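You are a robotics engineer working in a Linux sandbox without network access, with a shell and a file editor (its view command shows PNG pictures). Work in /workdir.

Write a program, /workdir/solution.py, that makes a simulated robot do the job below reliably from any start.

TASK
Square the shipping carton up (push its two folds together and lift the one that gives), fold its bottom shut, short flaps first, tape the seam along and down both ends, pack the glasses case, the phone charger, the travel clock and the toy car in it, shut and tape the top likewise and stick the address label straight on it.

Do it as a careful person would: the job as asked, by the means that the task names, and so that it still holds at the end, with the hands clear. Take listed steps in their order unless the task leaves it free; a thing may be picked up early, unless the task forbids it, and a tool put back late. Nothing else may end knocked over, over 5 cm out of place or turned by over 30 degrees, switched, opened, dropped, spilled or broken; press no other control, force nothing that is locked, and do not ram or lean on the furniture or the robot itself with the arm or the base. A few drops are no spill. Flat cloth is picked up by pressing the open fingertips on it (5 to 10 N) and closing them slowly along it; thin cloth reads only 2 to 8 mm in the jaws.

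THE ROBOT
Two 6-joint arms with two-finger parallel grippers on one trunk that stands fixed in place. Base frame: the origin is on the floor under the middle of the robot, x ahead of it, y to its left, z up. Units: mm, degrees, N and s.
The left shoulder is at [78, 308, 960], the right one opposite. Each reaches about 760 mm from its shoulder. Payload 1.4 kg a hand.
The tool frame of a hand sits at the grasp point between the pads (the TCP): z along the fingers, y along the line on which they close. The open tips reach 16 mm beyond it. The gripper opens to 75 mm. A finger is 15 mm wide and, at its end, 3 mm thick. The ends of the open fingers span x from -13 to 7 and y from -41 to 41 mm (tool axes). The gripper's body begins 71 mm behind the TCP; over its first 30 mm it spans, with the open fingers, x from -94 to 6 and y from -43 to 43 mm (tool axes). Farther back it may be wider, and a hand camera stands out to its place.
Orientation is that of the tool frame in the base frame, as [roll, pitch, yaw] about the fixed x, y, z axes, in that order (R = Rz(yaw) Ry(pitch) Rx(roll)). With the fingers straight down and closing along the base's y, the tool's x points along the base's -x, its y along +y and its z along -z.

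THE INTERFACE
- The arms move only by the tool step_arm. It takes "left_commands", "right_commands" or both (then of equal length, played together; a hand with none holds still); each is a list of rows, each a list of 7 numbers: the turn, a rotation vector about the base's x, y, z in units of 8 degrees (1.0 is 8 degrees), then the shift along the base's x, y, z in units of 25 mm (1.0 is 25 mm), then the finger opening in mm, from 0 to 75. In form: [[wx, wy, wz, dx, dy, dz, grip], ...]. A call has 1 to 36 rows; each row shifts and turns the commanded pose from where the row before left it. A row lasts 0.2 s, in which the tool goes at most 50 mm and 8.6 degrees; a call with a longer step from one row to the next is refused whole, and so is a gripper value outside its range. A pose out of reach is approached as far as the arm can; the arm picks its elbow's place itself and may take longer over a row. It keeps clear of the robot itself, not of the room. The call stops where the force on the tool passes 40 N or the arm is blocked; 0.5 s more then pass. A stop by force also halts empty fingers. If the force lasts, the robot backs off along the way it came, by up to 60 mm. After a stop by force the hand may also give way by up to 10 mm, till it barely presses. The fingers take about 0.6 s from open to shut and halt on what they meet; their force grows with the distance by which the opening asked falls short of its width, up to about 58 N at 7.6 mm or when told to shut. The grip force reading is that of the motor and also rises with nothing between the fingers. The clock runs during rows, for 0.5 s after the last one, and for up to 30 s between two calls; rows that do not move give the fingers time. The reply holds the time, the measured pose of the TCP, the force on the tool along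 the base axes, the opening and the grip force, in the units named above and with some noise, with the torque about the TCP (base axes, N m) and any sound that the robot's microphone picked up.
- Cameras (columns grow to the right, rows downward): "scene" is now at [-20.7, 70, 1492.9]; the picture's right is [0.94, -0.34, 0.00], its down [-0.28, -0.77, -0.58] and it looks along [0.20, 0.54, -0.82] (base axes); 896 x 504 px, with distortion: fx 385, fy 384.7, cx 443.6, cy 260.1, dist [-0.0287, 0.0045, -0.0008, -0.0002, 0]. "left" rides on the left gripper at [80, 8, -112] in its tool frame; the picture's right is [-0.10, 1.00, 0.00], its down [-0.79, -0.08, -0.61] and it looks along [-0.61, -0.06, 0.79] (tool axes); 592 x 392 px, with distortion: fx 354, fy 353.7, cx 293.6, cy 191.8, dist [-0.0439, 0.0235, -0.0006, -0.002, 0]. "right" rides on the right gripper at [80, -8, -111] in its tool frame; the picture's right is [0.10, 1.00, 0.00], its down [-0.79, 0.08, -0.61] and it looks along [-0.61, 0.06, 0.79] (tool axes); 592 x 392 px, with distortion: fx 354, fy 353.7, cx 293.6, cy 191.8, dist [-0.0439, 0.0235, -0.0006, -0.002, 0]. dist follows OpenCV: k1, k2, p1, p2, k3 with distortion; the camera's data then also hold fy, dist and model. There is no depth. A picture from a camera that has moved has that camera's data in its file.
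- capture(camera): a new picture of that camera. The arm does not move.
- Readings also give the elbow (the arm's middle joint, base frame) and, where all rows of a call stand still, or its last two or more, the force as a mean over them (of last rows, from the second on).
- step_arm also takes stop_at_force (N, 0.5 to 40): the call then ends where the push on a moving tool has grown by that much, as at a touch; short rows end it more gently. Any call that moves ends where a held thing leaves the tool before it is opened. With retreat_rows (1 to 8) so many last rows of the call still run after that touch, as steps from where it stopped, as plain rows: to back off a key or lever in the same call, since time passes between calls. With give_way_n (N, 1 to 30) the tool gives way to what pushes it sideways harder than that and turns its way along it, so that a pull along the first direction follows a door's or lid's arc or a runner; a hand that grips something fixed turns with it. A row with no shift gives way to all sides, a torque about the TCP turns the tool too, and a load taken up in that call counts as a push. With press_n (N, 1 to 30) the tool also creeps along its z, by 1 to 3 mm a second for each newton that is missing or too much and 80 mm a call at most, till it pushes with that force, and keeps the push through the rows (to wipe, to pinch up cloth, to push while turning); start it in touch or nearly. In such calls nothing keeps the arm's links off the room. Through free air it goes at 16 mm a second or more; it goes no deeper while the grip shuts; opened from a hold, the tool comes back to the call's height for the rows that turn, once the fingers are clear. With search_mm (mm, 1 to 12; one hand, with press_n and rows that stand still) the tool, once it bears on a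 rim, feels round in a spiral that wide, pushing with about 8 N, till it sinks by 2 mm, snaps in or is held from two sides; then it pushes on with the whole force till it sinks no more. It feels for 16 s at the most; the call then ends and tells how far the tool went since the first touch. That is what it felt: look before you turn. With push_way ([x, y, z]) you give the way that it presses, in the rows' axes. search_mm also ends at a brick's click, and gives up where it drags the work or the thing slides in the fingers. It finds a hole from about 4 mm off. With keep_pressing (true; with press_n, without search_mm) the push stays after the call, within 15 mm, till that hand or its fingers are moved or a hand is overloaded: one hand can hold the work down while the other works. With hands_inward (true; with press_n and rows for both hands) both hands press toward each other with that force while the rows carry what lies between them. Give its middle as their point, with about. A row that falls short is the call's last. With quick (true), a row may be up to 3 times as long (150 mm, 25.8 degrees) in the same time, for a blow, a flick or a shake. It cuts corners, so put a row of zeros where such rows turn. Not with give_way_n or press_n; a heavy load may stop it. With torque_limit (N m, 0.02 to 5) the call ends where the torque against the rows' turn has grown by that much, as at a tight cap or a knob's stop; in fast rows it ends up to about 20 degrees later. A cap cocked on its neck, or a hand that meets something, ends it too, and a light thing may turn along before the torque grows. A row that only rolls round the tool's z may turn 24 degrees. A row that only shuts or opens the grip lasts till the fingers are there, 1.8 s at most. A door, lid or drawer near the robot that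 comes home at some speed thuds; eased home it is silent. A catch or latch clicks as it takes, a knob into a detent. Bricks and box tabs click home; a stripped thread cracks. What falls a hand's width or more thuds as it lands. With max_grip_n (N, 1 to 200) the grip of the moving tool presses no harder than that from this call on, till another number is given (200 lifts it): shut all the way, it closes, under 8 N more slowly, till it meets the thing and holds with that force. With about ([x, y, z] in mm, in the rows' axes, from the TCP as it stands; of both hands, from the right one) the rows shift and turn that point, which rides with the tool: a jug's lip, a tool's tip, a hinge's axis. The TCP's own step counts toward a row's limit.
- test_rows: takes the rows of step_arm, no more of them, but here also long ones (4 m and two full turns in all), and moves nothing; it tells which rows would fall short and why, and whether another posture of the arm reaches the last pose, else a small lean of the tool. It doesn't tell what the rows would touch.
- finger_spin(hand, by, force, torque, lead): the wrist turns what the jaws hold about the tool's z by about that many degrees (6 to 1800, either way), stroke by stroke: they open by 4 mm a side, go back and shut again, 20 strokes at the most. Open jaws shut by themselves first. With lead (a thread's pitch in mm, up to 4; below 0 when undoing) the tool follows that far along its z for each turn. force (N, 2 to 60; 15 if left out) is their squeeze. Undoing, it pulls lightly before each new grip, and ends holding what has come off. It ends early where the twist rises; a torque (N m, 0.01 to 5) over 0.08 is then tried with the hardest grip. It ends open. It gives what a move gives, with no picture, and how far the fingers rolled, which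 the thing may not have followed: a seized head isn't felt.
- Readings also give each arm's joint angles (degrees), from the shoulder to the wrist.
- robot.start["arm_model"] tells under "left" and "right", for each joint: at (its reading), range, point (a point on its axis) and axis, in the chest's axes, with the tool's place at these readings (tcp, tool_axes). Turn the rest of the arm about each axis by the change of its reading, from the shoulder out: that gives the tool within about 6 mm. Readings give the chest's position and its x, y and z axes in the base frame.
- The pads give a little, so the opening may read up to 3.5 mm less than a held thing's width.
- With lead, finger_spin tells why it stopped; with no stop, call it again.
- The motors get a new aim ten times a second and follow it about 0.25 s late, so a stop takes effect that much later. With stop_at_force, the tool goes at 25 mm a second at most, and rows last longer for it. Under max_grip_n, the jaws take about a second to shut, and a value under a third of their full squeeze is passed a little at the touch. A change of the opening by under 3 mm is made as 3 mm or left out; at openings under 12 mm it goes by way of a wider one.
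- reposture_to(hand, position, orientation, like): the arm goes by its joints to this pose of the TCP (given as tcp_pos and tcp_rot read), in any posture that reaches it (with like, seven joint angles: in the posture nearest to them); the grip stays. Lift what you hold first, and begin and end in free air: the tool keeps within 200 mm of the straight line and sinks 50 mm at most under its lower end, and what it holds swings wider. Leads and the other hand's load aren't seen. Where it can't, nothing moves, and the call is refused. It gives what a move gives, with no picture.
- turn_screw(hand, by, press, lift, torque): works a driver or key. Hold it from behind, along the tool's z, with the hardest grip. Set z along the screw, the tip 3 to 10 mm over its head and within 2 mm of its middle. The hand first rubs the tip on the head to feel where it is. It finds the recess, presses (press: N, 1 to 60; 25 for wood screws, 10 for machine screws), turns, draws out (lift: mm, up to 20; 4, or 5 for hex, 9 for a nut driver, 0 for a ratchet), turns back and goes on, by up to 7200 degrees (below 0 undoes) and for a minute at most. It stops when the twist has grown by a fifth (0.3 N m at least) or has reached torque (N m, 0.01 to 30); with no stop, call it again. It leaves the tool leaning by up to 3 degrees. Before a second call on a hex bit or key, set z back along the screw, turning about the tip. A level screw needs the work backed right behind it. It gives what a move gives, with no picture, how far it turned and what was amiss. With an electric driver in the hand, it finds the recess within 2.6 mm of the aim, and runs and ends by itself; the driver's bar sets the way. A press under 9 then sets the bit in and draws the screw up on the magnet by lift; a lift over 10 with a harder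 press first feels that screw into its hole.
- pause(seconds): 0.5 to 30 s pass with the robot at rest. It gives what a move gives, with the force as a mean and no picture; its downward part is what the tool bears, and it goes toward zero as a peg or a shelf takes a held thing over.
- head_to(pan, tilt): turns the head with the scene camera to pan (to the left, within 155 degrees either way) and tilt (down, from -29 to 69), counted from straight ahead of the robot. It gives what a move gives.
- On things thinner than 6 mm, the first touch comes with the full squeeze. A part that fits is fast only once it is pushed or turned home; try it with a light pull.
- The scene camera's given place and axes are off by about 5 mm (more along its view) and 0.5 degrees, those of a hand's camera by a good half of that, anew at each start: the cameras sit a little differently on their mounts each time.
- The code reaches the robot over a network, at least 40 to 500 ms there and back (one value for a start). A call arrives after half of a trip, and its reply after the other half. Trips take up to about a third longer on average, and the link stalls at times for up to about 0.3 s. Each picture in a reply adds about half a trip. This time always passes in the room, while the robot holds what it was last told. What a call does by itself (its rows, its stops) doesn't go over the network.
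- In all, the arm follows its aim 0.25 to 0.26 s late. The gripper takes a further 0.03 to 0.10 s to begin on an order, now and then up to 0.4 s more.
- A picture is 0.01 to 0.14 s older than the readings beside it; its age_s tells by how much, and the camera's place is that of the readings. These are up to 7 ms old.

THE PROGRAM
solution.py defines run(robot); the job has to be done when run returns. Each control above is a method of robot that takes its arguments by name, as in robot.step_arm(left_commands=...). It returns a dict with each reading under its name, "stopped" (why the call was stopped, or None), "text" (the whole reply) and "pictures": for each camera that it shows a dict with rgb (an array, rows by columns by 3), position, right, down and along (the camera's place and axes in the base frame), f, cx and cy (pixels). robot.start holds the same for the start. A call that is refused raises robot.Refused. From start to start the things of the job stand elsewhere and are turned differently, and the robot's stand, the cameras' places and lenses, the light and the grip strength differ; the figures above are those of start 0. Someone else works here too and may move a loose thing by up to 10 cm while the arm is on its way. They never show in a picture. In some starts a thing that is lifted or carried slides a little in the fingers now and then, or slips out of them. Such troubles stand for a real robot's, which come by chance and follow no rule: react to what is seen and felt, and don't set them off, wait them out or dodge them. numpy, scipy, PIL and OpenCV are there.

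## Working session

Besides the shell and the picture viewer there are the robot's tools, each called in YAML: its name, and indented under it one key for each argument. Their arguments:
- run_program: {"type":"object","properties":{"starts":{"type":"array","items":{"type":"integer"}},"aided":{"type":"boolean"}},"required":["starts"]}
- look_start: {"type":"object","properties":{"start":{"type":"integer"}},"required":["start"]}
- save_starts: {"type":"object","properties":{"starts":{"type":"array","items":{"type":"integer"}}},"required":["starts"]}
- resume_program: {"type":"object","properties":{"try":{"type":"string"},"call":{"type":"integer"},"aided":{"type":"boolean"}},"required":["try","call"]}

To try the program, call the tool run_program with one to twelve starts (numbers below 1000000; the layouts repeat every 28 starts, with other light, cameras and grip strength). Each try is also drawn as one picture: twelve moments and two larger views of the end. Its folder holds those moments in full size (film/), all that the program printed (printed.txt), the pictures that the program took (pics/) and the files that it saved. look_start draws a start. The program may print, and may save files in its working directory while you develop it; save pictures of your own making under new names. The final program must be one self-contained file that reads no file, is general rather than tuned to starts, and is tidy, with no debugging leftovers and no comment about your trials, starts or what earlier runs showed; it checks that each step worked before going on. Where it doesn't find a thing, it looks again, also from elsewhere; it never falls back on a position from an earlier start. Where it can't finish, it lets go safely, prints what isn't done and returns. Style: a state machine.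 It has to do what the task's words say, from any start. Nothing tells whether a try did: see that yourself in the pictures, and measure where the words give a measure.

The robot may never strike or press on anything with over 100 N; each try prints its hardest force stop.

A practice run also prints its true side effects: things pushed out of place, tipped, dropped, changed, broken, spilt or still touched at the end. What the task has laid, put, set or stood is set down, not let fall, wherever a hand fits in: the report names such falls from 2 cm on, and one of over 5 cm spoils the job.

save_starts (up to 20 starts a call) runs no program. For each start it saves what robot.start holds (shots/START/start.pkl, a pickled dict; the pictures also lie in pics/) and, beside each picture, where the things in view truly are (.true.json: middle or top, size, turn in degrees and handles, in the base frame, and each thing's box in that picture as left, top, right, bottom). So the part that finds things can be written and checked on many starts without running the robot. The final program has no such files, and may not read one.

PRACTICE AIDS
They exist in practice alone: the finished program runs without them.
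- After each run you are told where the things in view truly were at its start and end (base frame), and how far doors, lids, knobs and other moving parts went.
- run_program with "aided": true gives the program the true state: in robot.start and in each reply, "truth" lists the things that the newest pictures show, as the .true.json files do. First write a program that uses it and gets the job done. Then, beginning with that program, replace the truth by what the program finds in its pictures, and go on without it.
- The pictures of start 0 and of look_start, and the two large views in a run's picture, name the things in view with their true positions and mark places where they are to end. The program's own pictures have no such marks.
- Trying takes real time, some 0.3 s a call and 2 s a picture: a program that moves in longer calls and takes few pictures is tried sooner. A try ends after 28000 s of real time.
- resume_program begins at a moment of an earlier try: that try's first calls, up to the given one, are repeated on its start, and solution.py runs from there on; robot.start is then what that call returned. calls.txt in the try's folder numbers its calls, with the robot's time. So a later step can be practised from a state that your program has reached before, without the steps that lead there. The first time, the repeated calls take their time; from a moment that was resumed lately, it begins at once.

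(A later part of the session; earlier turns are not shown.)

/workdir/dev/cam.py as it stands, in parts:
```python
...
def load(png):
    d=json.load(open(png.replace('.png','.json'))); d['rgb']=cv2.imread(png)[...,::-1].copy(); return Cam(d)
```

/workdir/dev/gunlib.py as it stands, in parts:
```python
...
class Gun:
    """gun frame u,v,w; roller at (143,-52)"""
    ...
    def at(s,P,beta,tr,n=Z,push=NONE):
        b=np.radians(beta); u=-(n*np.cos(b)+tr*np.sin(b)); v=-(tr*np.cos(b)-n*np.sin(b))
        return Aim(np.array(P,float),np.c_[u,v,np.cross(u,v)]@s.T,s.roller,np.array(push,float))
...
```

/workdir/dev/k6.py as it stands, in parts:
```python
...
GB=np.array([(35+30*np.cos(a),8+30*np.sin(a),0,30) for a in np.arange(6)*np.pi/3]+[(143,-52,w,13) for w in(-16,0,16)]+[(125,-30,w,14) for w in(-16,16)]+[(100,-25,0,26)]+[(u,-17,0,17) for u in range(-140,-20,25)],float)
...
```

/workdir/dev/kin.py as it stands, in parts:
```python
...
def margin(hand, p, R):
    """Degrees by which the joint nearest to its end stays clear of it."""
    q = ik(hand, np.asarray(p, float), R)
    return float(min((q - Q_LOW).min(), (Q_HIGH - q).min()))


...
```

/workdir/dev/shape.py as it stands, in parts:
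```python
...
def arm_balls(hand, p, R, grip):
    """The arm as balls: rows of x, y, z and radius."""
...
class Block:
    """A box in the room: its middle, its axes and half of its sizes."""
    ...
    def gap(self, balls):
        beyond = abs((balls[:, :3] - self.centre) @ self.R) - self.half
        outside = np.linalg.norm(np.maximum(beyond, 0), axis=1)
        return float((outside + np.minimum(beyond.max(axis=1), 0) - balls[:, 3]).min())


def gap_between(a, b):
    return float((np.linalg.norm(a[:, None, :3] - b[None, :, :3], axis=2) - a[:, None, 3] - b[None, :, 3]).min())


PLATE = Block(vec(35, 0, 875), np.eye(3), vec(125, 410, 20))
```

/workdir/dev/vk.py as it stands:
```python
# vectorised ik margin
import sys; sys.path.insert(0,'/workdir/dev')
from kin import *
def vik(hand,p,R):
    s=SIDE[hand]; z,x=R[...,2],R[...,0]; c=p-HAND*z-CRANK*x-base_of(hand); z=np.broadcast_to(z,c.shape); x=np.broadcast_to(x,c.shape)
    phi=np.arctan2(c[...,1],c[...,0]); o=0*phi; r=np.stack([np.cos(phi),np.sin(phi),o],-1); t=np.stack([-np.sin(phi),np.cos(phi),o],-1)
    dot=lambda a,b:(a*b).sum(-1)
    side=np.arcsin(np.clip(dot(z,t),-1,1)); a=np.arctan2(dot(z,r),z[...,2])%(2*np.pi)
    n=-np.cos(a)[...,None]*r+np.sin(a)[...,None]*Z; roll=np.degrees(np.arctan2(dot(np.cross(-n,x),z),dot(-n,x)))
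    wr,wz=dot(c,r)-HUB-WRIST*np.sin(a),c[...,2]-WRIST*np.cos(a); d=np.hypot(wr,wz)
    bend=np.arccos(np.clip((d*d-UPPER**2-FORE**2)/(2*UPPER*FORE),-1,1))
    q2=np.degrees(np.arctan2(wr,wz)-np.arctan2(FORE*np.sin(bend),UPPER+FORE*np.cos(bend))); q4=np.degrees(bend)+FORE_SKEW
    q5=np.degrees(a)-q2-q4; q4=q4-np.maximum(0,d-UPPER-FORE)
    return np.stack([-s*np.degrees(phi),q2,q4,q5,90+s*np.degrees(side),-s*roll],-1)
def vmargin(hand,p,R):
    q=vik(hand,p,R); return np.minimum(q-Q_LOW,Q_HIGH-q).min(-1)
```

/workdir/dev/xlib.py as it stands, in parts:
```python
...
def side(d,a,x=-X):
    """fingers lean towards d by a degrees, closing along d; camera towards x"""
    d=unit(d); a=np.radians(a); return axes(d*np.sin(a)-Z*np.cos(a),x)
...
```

View /tmp/a.png

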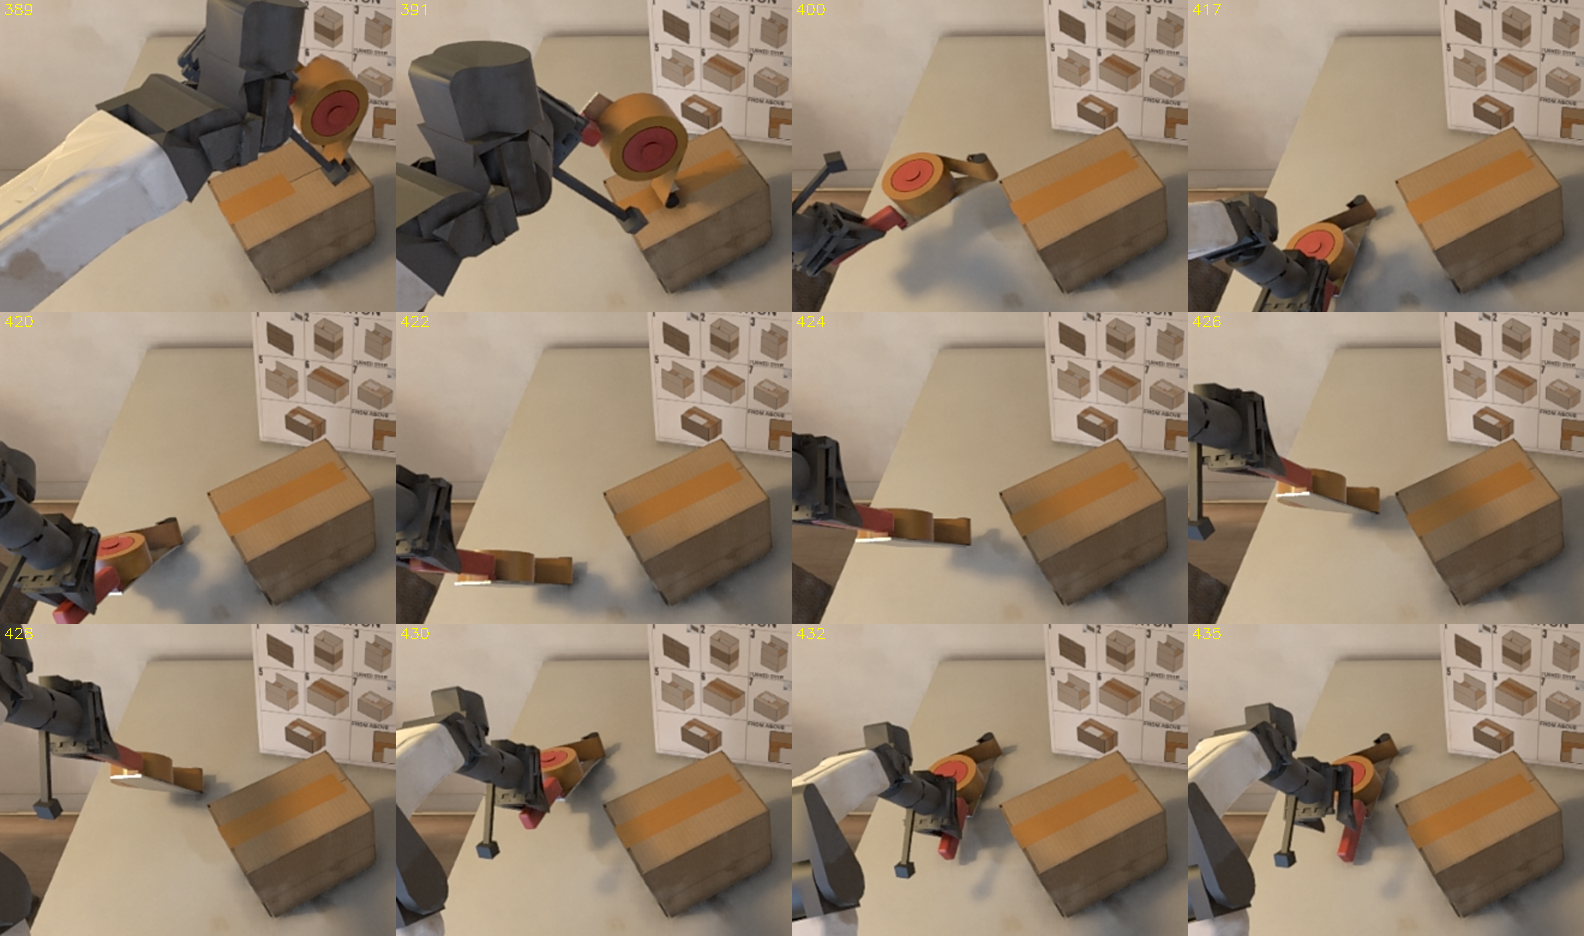

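```bash
cd /workdir && cp solution.py dev/e48.py
cd dev && cat > k9.py <<'E'
from k6 import *
import itertools
GB2=np.vstack([GB,[(u,v,-26,6) for u,v in((-30,-45),(-30,-10),(0,-47),(40,-50),(80,-50),(115,-52))]])
def gb(g,A):
    F=A.R@g.T.T; B=GB2.copy(); B[:,:3]=A.tcp+(GB2[:,:3]-g.g)@F.T; return B
def holders(C,tau,top):
    tr=rot(Z,tau)@X; box=Block(C+Z*(top-60),rot(Z,tau),vec(112,77,58)); out=[]
    for s,az,le,sx in itertools.product((20,55,85),(-150,-135,-120,-60,-45,180),(45,60,70),(1,-1)):
        d=rot(Z,tau+az)@X; R=side(d,le,-d*sx); A=Aim(C+tr*s+Z*top,R,TIP)
        if min(margin('right',A.tcp,R),margin('right',A.tcp+Z*60,R))<8: continue
        H=arm_balls('right',A.tcp,R,60)
        if box.gap(H[14:])>5 and PLATE.gap(H)>12: out.append((H,s,az,le,sx))
    return out
for C in (vec(470,-30,0),vec(470,100,0)):
  for tau in (90,105,120,135,150,165):
    tr=rot(Z,tau)@X; HS={top:holders(C,tau,top) for top in (919,848)}
    for sg in (1,-1):
      res=[]
      for t,b1 in itertools.product((30,40,48,55),(10,25,35,45)):
        if t>50 and sg<0: continue
        g=Gun(t,sg,-55); r=[]
        for top in (919,848):
            P=lambda s,dz,be:g.at(C+tr*s+Z*(top+dz),be,tr)
            S1=[P(-124,-40,b1),P(-124,22,b1),P(-80,12,b1)]; S2=[P(124,12,55),P(124,-45,55)]
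            m=min(margin('left',A.tcp,A.R) for A in S1+S2)
            if m<3 or not HS[top]: break
            B=np.vstack([np.vstack([arm_balls('left',A.tcp,A.R,22),gb(g,A)]) for A in S1])
            r.append((round(m),)+max((round(gap_between(h[0],B)),)+h[1:] for h in HS[top]))
        else: res.append((min(min(x[:2]) for x in r),t,b1,r))
      if res: print(C[:2],tau,sg,*max(res))
E
python k9.py
```

```text
[470. -30.] 90 -1 29 30 25 [(29, 31, 55, -120, 70, 1), (31, 69, 85, -120, 70, -1)]
[470. -30.] 105 -1 23 48 35 [(26, 58, 55, -135, 60, -1), (23, 80, 85, -135, 70, -1)]
[470. -30.] 120 1 7 30 35 [(14, 8, 55, -150, 70, -1), (7, 21, 85, -150, 70, -1)]
[470. -30.] 120 -1 8 48 45 [(23, 44, 55, -150, 70, -1), (8, 68, 85, -150, 70, -1)]
[470. -30.] 135 1 21 48 45 [(28, 24, 85, -150, 60, -1), (21, 23, 85, -135, 70, 1)]
[470. -30.] 135 -1 11 48 45 [(20, 42, 85, -150, 60, -1), (11, 42, 85, -150, 60, -1)]
[470. 100.] 90 -1 10 30 10 [(35, 13, 85, -60, 70, 1), (36, 10, 85, -60, 70, 1)]
[470. 100.] 105 -1 28 40 25 [(38, 33, 20, -120, 70, 1), (28, 49, 55, -120, 70, 1)]
[470. 100.] 120 -1 15 48 45 [(29, 22, 85, -120, 70, 1), (15, 22, 85, -120, 70, 1)]
[470. 100.] 135 -1 5 48 45 [(20, 44, 55, -150, 70, -1), (5, 68, 85, -150, 70, -1)]
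[470. 100.] 150 1 13 55 45 [(13, 33, 85, -150, 70, 1), (18, 33, 85, -150, 70, 1)]
```

```bash
cd /workdir/dev && sed -n '1,/return out/p' k9.py | sed 's/(20,55,85),(-150,-135,-120,-60,-45,180),(45,60,70),(1,-1)/(60,90),(-160,-145,-130),(55,70),(1,)/' > k10.py && cat >> k10.py <<'E'
for x in (400,470,540):
 for y in (-120,-40,40,120,200):
  C=vec(x,y,0); out=[]
  for sg,taus in((1,range(115,180,6)),(-1,range(80,130,8))):
   res=[]
   for tau in taus:
      tr=rot(Z,tau)@X; HS={top:holders(C,tau,top) for top in (919,848)}
      for t,b1 in itertools.product((36,44,52) if sg>0 else (30,38,46),(25,35,45)):
        g=Gun(t,sg,-55); r=[]
        for top in (919,848):
            P=lambda s,dz,be:g.at(C+tr*s+Z*(top+dz),be,tr)
            S1=[P(-124,-40,b1),P(-124,22,b1),P(-80,12,b1)]; S2=[P(124,12,55),P(124,-45,55),P(130,-45,33)]
            m=min(margin('left',A.tcp,A.R) for A in S1+S2)
            if m<3 or not HS[top]: break
            B=np.vstack([np.vstack([arm_balls('left',A.tcp,A.R,22),gb(g,A)]) for A in S1])
            r.append((round(m),)+max((round(gap_between(h[0],B)),)+h[1:4] for h in HS[top]))
        else: res.append((min(min(x[:2]) for x in r),tau,t,b1,r))
   out.append(max(res) if res else None)
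  print(x,y,*out)
E
python k10.py
```

```text
400 -120 (8, 127, 52, 45, [(12, 13, 60, -130, 70), (28, 8, 90, -130, 70)]) (14, 96, 46, 35, [(16, 14, 60, -130, 70), (19, 14, 90, -130, 70)])
400 -40 (12, 133, 52, 45, [(18, 13, 60, -130, 70), (24, 12, 90, -130, 70)]) (11, 104, 46, 35, [(25, 16, 60, -130, 70), (11, 35, 90, -130, 70)])
400 40 (7, 127, 36, 35, [(18, 15, 90, -130, 70), (7, 13, 90, -130, 70)]) (9, 112, 46, 35, [(25, 27, 60, -130, 70), (9, 39, 90, -130, 70)])
400 120 None (10, 128, 46, 45, [(27, 26, 90, -130, 70), (10, 26, 90, -130, 70)])
400 200 None None
470 -120 (7, 121, 52, 45, [(9, 7, 60, -130, 70), (18, 12, 90, -130, 70)]) (17, 112, 46, 45, [(29, 26, 90, -130, 70), (17, 26, 90, -130, 70)])
470 -40 (16, 139, 52, 45, [(16, 18, 90, -130, 70), (27, 25, 90, -145, 70)]) (23, 104, 46, 35, [(25, 38, 90, -130, 70), (23, 42, 90, -130, 70)])
470 40 (20, 145, 52, 45, [(20, 24, 90, -130, 70), (23, 33, 90, -145, 70)]) (17, 112, 46, 35, [(30, 43, 60, -130, 70), (17, 57, 90, -130, 70)])
470 120 (13, 145, 36, 45, [(13, 18, 90, -145, 70), (16, 26, 90, -130, 70)]) (7, 128, 46, 45, [(23, 26, 90, -130, 70), (7, 26, 90, -130, 70)])
470 200 (8, 151, 36, 45, [(12, 26, 90, -145, 70), (8, 39, 90, -145, 70)]) None
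540 -120 None (14, 104, 38, 45, [(17, 15, 90, -130, 70), (33, 14, 60, -130, 70)])
540 -40 (10, 127, 52, 45, [(20, 10, 60, -130, 70), (16, 21, 90, -130, 70)]) (26, 112, 46, 45, [(37, 26, 90, -130, 70), (26, 26, 90, -130, 70)])
540 40 (19, 145, 52, 45, [(24, 19, 90, -130, 70), (20, 33, 90, -145, 70)]) (23, 112, 38, 35, [(32, 47, 60, -130, 70), (23, 55, 90, -130, 70)])
540 120 (21, 157, 52, 45, [(24, 21, 90, -130, 70), (24, 45, 90, -160, 70)]) (14, 128, 46, 45, [(28, 20, 60, -130, 70), (14, 26, 90, -130, 70)])
540 200 (19, 163, 44, 45, [(21, 19, 90, -130, 70), (22, 48, 90, -160, 70)]) None
```

```bash
cd /workdir
python - <<'E'
import json
for c in ('scene','right'):
    d=json.load(open('shots/27/pics/000_%s.true.json'%c))
    print(type(d), list(d)[:5] if isinstance(d,dict) else '')
    for t in (d if isinstance(d,list) else d['things'])[:5]: print(t)
E
cat dev/mock.py | head -40; grep -n "def view" -A8 dev/xlib.py
```

```text
<class 'dict'> ['time_s', 'things']
{'name': 'shipping carton', 'centre': [448.0, 25.0, 742.0], 'size': [220.0, 101.0, 4.0], 'yaw': -88.0, 'tilt': 0, 'foot_top_z': [740.0, 743.0]}
{'name': 'glasses case', 'centre': [306.0, -433.0, 762.0], 'size': [145.0, 54.0, 36.0], 'yaw': 170.0, 'tilt': 0, 'foot_top_z': [744.0, 780.0], 'box': [570, 240, 610, 301]}
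{'name': 'shipping carton inside', 'top': [404.0, 24.0, 818.0], 'size': [208.0, 138.0], 'yaw': -88.0}
{'name': 'phone charger', 'centre': [401.0, -361.0, 758.0], 'size': [30.0, 59.0, 28.0], 'yaw': 164.0, 'tilt': 0, 'foot_top_z': [744.0, 772.0], 'box': [529, 235, 556, 251]}
{'name': 'travel clock', 'centre': [328.0, -342.0, 772.0], 'size': [56.0, 28.0, 56.0], 'yaw': 173.0, 'tilt': 0, 'foot_top_z': [744.0, 800.0], 'box': [538, 252, 560, 285]}
<class 'dict'> ['time_s', 'things']
{'name': 'shipping carton', 'centre': [448.0, 25.0, 742.0], 'size': [220.0, 101.0, 4.0], 'yaw': -88.0, 'tilt': 0, 'foot_top_z': [740.0, 743.0]}
{'name': 'glasses case', 'centre': [306.0, -433.0, 762.0], 'size': [145.0, 54.0, 36.0], 'yaw': 170.0, 'tilt': 0, 'foot_top_z': [744.0, 780.0], 'box': [113, -12, 192, 60]}
{'name': 'shipping carton inside', 'top': [404.0, 24.0, 818.0], 'size': [208.0, 138.0], 'yaw': -88.0}
{'name': 'phone charger', 'centre': [401.0, -361.0, 758.0], 'size': [30.0, 59.0, 28.0], 'yaw': 164.0, 'tilt': 0, 'foot_top_z': [744.0, 772.0], 'box': [211, 67, 279, 120]}
{'name': 'travel clock', 'centre': [328.0, -342.0, 772.0], 'size': [56.0, 28.0, 56.0], 'yaw': 173.0, 'tilt': 0, 'foot_top_z': [744.0, 800.0], 'box': [246, -12, 300, 59]}
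# dry run of solution.py on a robot that simply follows its rows
import sys,pickle,runpy,os
sys.path.insert(0,'/workdir/dev')
from kin import *
class Mock:
    class Refused(Exception): pass
    def __init__(s,n):
        s.start=pickle.load(open(f'/workdir/shots/{n}/start.pkl','rb')); s.S=dict(s.start); s.S.setdefault('truth',[]); s.S['text']=''; s.S['stopped']=None
    def step_arm(s,**k):
        for h in HANDS:
            rows=k.get(h+'_commands')
            if rows is None: continue
            assert 1<=len(rows)<=36
            p,R=np.array(s.S[h+'_tcp_pos']),from_rpy(s.S[h+'_tcp_rot'])
            for r in rows:
                assert len(r)==7 and 0<=r[6]<=75
                if not k.get('quick'): assert np.linalg.norm(r[3:6])*25<=50 and np.linalg.norm(r[:3])*8<=8.6,r
                p=p+np.array(r[3:6])*25; R=from_rotvec(np.array(r[:3])*8)@R
            s.S[h+'_tcp_pos']=list(p); s.S[h+'_tcp_rot']=list(to_rpy(R)); s.S[h+'_width']=r[6]; s.S[h+'_joint angles']=list(np.insert(ik(h,p,R),2,0))
        return dict(s.S)
    def reposture_to(s,hand,position,orientation,like=None):
        s.S[hand+'_tcp_pos']=position; s.S[hand+'_tcp_rot']=orientation; return dict(s.S)
    def __getattr__(s,n): return lambda **k: dict(s.S)
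os.makedirs('/tmp/mock',exist_ok=True); os.chdir('/tmp/mock')
runpy.run_path('/workdir/solution.py')['run'](Mock(sys.argv[1] if len(sys.argv)>1 else 27))
if os.path.exists('log.txt'): print(''.join(l for l in open('log.txt') if '!!' in l)[:3000])
print('mock ok')
60:def view(h,target,direction,dist,up=0.0):
61-    """pose that looks at target along direction, target in the upper part of picture"""
62-    best=None; d=unit(direction)
63-    a=rot(Y,15)@unit(CAM[h][1])
64-    A=axes(a,X)
65-    for k in range(0,360,10):
66-        R=rot(d,k)@axes(d,X if abs(d[0])<.9 else Y)@A.T
67-        p=np.array(target)-d*dist-R@CAM[h][0]
68-        m=min(margin(h,p,R),15)-abs(ik(h,p,R)[5])*0.03
```

```bash
cd /workdir; ls; ls dev; cat solution.py
```

```text
dev
pics
runs
shots
solution.py
start0
__pycache__
cam.py
crop.py
e18.py
e22.py
e23.py
e31.py
e33.py
e36.py
e39.py
e40.py
e42.py
e48.py
gunlib.py
k1.py
k10.py
k2.py
k3.py
k4.py
k5.py
k6.py
k7.py
k8.py
k9.py
kin.py
last.sh
lg.sh
mock.py
mont.py
motion.py
plane.py
shape.py
vk.py
xlib.py
ylib.py
import sys; sys.path.insert(0,'/workdir/dev')
from gunlib import *
g=Gun(20,-1); C=vec(472,28,919); tr=rot(Z,108)@X
P=lambda s,dz,be=45,f=NONE:g.at(C+tr*s+Z*dz-X*10,be,tr,push=f)
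G=vec(520,400,769)-rot(Z,-60)@g.g; g2=Gun(0,1,-115); u=rot(Z,-15)@X; O=vec(470,330,740)
def arc(a,lean,slide=0,dz=0):
    t=np.radians(a); w=29*np.sign(90-a)
    return Aim(O+u*(slide-270*np.cos(t))+Z*(270*np.sin(t)+w*np.cos(t)+dz),side(u,lean,-u))
def run(robot):
    b=D(robot,'047_start27')
    def st(A,tag,pic=None,step=6,**k):
        b.move(left=A,step=step,turn=4,tag=tag,**k); pic and b.cap(pic); T=b.seen; b.say('     gun',*[T.get('red tape gun',{}).get(k) for k in('centre','foot_top_z','yaw','tilt')])
    b.move(right=b.right.aim.by(Z*50,push=NONE),step=8); b.move(right=b.right.aim.by(-Y*200))
    b.move(left=[P(120,50),P(-90,50,30),P(-90,20,30)],step=15)
    st(P(-90,12,30,-Z*4),'touch'); st(P(-90,12,30,-Z*6),'touch','scene'); st(P(30,12,30,-Z*6+tr),'roll','scene'); b.carton(None)
    for be in (20,10,0): st(P(30,12,be,-Z*6),'tilt %d'%be)
    for z in (30,60,90,130): st(P(30+z,50,20),'up %d'%z)
    b.move(left=[P(250,130,30)]+swing('left',ik('left',P(250,130,30).tcp,P(250,130,30).R),g.lying(G,-60).by(Z*90))); b.carton()
    A=g.lying(G,-60); b.reach(left=A.by(Z*12),tolerance=3); b.left.load=(0,NONE); b.move(left=A,step=4); b.move(left=A.by(grip=60),rest=2); b.move(left=A.by(Z*80))
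    b.move(left=swing('left',b.left.q,g2.lying(G,-60).by(Z*70))); b.reach(left=g2.lying(G,-60)); b.move(left=b.left.aim.by(grip=0),rest=3,max_grip_n=60)
    b.left.load=(3,NONE); st([g2.lying(G,-60).by(Z*10),Aim(vec(380,400,779),rot(Z,25)@b.left.R),arc(2,0,150)],'drag','scene')
    b.move(left=b.left.aim.by(grip=0),rest=3,max_grip_n=18)
    for a in ((30,0,120),(60,15,50),(85,30,0),(110,35,-20),(140,30,-80),(165,25,-140),(180,20,-160)):
        st(arc(*a),str(a),'scene',step=10)
    b.left.load=(0,NONE); b.move(left=b.left.aim.by(grip=60),rest=2); st(b.left.aim.by(Z*50),'free','scene')
if __name__=='__main__':
    for A in [P(-90,50,30),P(30,12,0),P(160,50,20),P(250,130,30),g.lying(G,-60).by(Z*90),g2.lying(G,-60).by(Z*70)]+[arc(*a) for a in((2,0,150),(30,0,120),(60,15,50),(85,30,0),(110,35,-20),(140,30,-80),(165,25,-140),(180,20,-160))]+[arc(180,20,-160,50)]: print(round(margin('left',A.tcp,A.R)),end=' ')
```

```bash
cd /workdir; cat dev/kin.py dev/motion.py
```

```text
import math
import numpy as np
import cv2
from scipy.spatial.transform import Rotation

HANDS = ('left', 'right')
SIDE = {'left': 1.0, 'right': -1.0}
X, Y, Z = np.eye(3)


def vec(*a):
    return np.array(a, float)


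def unit(v):
    v = np.asarray(v, float)
    return v / math.sqrt(v @ v)


def cross(a, b):
    return vec(a[1] * b[2] - a[2] * b[1], a[2] * b[0] - a[0] * b[2], a[0] * b[1] - a[1] * b[0])


def rot(axis, deg):
    return from_rotvec(unit(axis) * deg)


def rotvec(R):
    return np.degrees(Rotation.from_matrix(R).as_rotvec())


def from_rotvec(w):
    return cv2.Rodrigues(np.radians(w))[0]


def from_rpy(rpy):
    return Rotation.from_euler('xyz', rpy, degrees=True).as_matrix()


def to_rpy(R):
    return Rotation.from_matrix(R).as_euler('xyz', degrees=True)


def axes(z, x):
    """Tool frame with the fingers along z and the camera's side towards x."""
    z = unit(z)
    x = unit(np.asarray(x, float) - z * np.dot(x, z))
    return np.array([x, cross(z, x), z]).T


def wrap(deg, period=360.0):
    return (deg + period / 2) % period - period / 2


UPPER, FORE, FORE_SKEW, WRIST, HAND, CRANK, HUB = 264.0, 252.2, 13.76, 73.9, 166.5, 44.0, 20.0
Q_LOW = vec(-148, -88, 19, -88, 2, -118)
Q_HIGH = vec(173, 118, 175, 88, 178, 118)


def base_of(hand):
    return vec(60, 300 * SIDE[hand], 960)


def ik(hand, p, R):
    """Joint angles for a tool pose; the elbow's angle runs on below its range when out of reach."""
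    s = SIDE[hand]
    z, x = R[:, 2], R[:, 0]
    c = p - HAND * z - CRANK * x - base_of(hand)
    phi = math.atan2(c[1], c[0])
    r, t = vec(math.cos(phi), math.sin(phi), 0), vec(-math.sin(phi), math.cos(phi), 0)
    side = math.asin(max(-1, min(1, z @ t)))
    a = math.atan2(z @ r, z[2]) % (2 * math.pi)
    n = -math.cos(a) * r + math.sin(a) * Z
    roll = math.degrees(math.atan2(cross(-n, x) @ z, -n @ x))
    wr, wz = c @ r - HUB - WRIST * math.sin(a), c[2] - WRIST * math.cos(a)
    d = math.hypot(wr, wz)
    k = (d * d - UPPER ** 2 - FORE ** 2) / (2 * UPPER * FORE)
    bend = math.acos(max(-1, min(1, k)))
    q2 = math.degrees(math.atan2(wr, wz) - math.atan2(FORE * math.sin(bend), UPPER + FORE * math.cos(bend)))
    q4 = math.degrees(bend) + FORE_SKEW
    q5 = math.degrees(a) - q2 - q4
    q4 -= max(0.0, d - UPPER - FORE)
    return vec(-s * math.degrees(phi), q2, q4, q5, 90 + s * math.degrees(side), -s * roll)


def fk(hand, q):
    """Shoulder, elbow, wrist, wrist centre, TCP and tool axes at these joint angles."""
    s = SIDE[hand]
    phi = math.radians(-s * q[0])
    r, t = vec(math.cos(phi), math.sin(phi), 0), vec(-math.sin(phi), math.cos(phi), 0)
    way = lambda deg: math.sin(math.radians(deg)) * r + math.cos(math.radians(deg)) * Z
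    shoulder = base_of(hand) + HUB * r
    elbow = shoulder + UPPER * way(q[1])
    wrist = elbow + FORE * way(q[1] + q[2] - FORE_SKEW)
    u, n = way(q[1] + q[2] + q[3]), way(q[1] + q[2] + q[3] - 90)
    centre = wrist + WRIST * u
    side = math.radians(s * (q[4] - 90))
    z = math.cos(side) * u + math.sin(side) * t
    R = axes(z, rot(z, -s * q[5]) @ -n)
    return shoulder, elbow, wrist, centre, centre + HAND * z + CRANK * R[:, 0], R


def margin(hand, p, R):
    """Degrees by which the joint nearest to its end stays clear of it."""
    q = ik(hand, np.asarray(p, float), R)
    return float(min((q - Q_LOW).min(), (Q_HIGH - q).min()))


def jacobian(hand, q):
    """Shift (mm) and turn (rad) of the tool for a radian of each joint."""
    _, _, _, _, p, R = fk(hand, q)
    columns = []
    for step in np.eye(6) * 0.01:
        _, _, _, _, p1, R1 = fk(hand, q + step)
        columns.append(np.r_[p1 - p, np.radians(rotvec(R1 @ R.T))] / math.radians(0.01))
    return np.array(columns).T
from kin import *
from dataclasses import dataclass, field, replace

STIFFNESS = vec(80, 80, 80, 10, 10, 10)          # N m per radian
SLACK = vec(0.2, 0.7, 0.45, 0.3, 0.4, 0.33)      # degrees by which friction holds each joint back
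TIP = vec(0, 0, 16)
NONE = np.zeros(3)


@dataclass
class Aim:
    """Where a point of the tool is to be, and with what force it is to push there."""
    point: np.ndarray
    R: np.ndarray
    at: np.ndarray = field(default_factory=NONE.copy)
    push: np.ndarray = field(default_factory=NONE.copy)
    grip: float = None

    @property
    def tcp(self):
        return self.point - self.R @ self.at

    @property
    def wrench(self):
        return np.r_[self.push, np.cross(self.R @ self.at, self.push)]

    def by(self, shift=NONE, **changes):
        return replace(self, point=self.point + shift, **changes)


class Arm:
    """One arm's readings, and the command that brings its soft joints to an aim."""

    def __init__(self, hand, reply):
        self.hand = hand
        self.read(reply)
        self.grip = round(self.width)
        self.load = (0.0, NONE)
        self.forget()

    def read(self, reply):
        self.p = np.array(reply[self.hand + '_tcp_pos'], float)
        self.R = from_rpy(reply[self.hand + '_tcp_rot'])
        self.force = np.array(reply[self.hand + '_force'], float)
        self.torque = np.array(reply[self.hand + '_wrist_torque'], float)
        self.width = reply[self.hand + '_width']
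        self.q = ik(self.hand, self.p, self.R)

    def here(self, at=NONE):
        return Aim(self.p + self.R @ at, self.R, at)

    def forget(self):
        """After a stop the robot commands the pose that the tool has got to."""
        self.aim = self.here()
        self.way = np.zeros(6)
        self.bias = np.zeros(6)
        self.command = fk(self.hand, self.q + self.give(self.q, self.R, np.zeros(6)))[4:]

    def give(self, q, R, wrench):
        """Degrees by which the joints yield to the load in the hand and to a push."""
        weight, centre = self.load
        wrench = wrench + np.r_[Z * weight, np.cross(R @ centre, Z * weight)]
        if not wrench.any():
            return np.zeros(6)
        return np.degrees(jacobian(self.hand, q).T @ wrench / 1000 / STIFFNESS)

    def rows_needed(self, aim, step, turn):
        return max(np.linalg.norm(aim.tcp - self.aim.tcp) / step,
                   np.linalg.norm(rotvec(aim.R @ self.aim.R.T)) / turn,
                   np.linalg.norm(aim.push - self.aim.push) / 2.5, 1)

    def rows_to(self, aim, count):
        old, rows = self.aim, []
        if aim.grip is not None:
            self.grip = aim.grip
        begin, swing = old.tcp + old.R @ aim.at, rotvec(aim.R @ old.R.T)
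        last = ik(self.hand, old.tcp, old.R)
        for s in np.arange(1, count + 1) / count:
            R = from_rotvec(swing * s) @ old.R
            q = ik(self.hand, begin + (aim.point - begin) * s - R @ aim.at, R)
            self.way = np.clip(self.way + (q - last) / 0.15, -1, 1)
            wrench = old.wrench + (aim.wrench - old.wrench) * s
            wanted = q + self.bias + SLACK * self.way + self.give(q, R, wrench)
            rows.append(self.row_to(*fk(self.hand, np.clip(wanted, Q_LOW, Q_HIGH))[4:]))
            last = q
        self.aim = replace(aim, grip=None)
        return rows

    def row_to(self, p, R):
        shift, swing = p - self.command[0], rotvec(R @ self.command[1].T)
        share = min(1.0, 49 / max(np.linalg.norm(shift), 1e-9), 8.5 / max(np.linalg.norm(swing), 1e-9))
        self.command = (self.command[0] + shift * share, from_rotvec(swing * share) @ self.command[1])
        return [float(v) for v in (*swing * share / 8, *shift * share / 25, self.grip)]

    def miss(self):
        return ik(self.hand, self.aim.tcp, self.aim.R) - self.q

    def correct(self):
        """Shift the command by what the joints have missed, and by their slack where they must turn back."""
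        miss = self.miss()
        way = np.sign(miss) * (abs(miss) > 0.06)
        self.bias = np.clip(self.bias + miss * abs(way), -2.0, 2.0)
        self.way = np.where(way * self.way < 0, 0.5 * way, self.way)

    def is_there(self, tolerance):
        return (np.linalg.norm(self.here(self.aim.at).point - self.aim.point) < tolerance
                and np.linalg.norm(rotvec(self.aim.R @ self.R.T)) < tolerance)


class Body:
    """Both arms and the cameras."""

    def __init__(self, robot):
        self.robot = robot
        reply = robot.start if 'left_tcp_pos' in robot.start else robot.pause(seconds=0.5)
        self.arms = {hand: Arm(hand, reply) for hand in HANDS}
        self.left, self.right = self.arms.values()

    def take(self, reply):
        for arm in self.arms.values():
            arm.read(reply)
        return reply

    def move(self, left=None, right=None, step=30.0, turn=6.0, rest=0, **options):
        """Lead the hands through their aims, in time with each other; tell why the robot stopped, if it did."""
        paths = {hand: [path] if isinstance(path, Aim) else list(path)
                 for hand, path in zip(HANDS, (left, right)) if path}
        rows = {hand: [] for hand in paths}
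        for k in range(max(map(len, paths.values()))):
            aims = {hand: path[min(k, len(path) - 1)] for hand, path in paths.items()}
            count = math.ceil(max(self.arms[hand].rows_needed(aim, step, turn) for hand, aim in aims.items()))
            for hand, aim in aims.items():
                rows[hand] += self.arms[hand].rows_to(aim, count)
        for hand in rows:
            rows[hand] += [[0.0] * 6 + [float(self.arms[hand].grip)]] * rest
        stopped = None
        for k in range(0, len(rows[hand]), 36):
            part = {hand + '_commands': rows[hand][k:k + 36] for hand in rows}
            reply = self.take(self.robot.step_arm(**part, **options))
            stopped = reply['stopped'] or ('out of reach' if 'out of reach' in reply['text'] else None)
            if stopped:
                break
        if stopped or 'stop_at_force' in options:
            for arm in self.arms.values():
                arm.forget()
        return stopped

    def settle(self, *hands, tolerance=1.2, tries=4):
        """Bring hands that are in free air exactly to their aims."""
        for _ in range(tries):
            astray = [self.arms[hand] for hand in hands if not self.arms[hand].is_there(tolerance)]
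            if not astray:
                return
            for arm in astray:
                arm.correct()
            self.move(**{arm.hand: arm.aim for arm in astray})

    def reach(self, tolerance=1.2, **paths):
        stopped = self.move(**paths)
        if not stopped:
            self.settle(*(hand for hand in HANDS if paths.get(hand)), tolerance=tolerance)
        return stopped

    def feel(self, hand, way, depth, force=4.0):
        """Go on along a way till something is met; tell where the aimed point of the tool is then."""
        arm = self.arms[hand]
        at = arm.aim.at
        self.move(**{hand: arm.aim.by(way * (depth + 45))}, step=4, stop_at_force=force)
        return arm.here(at).point
```

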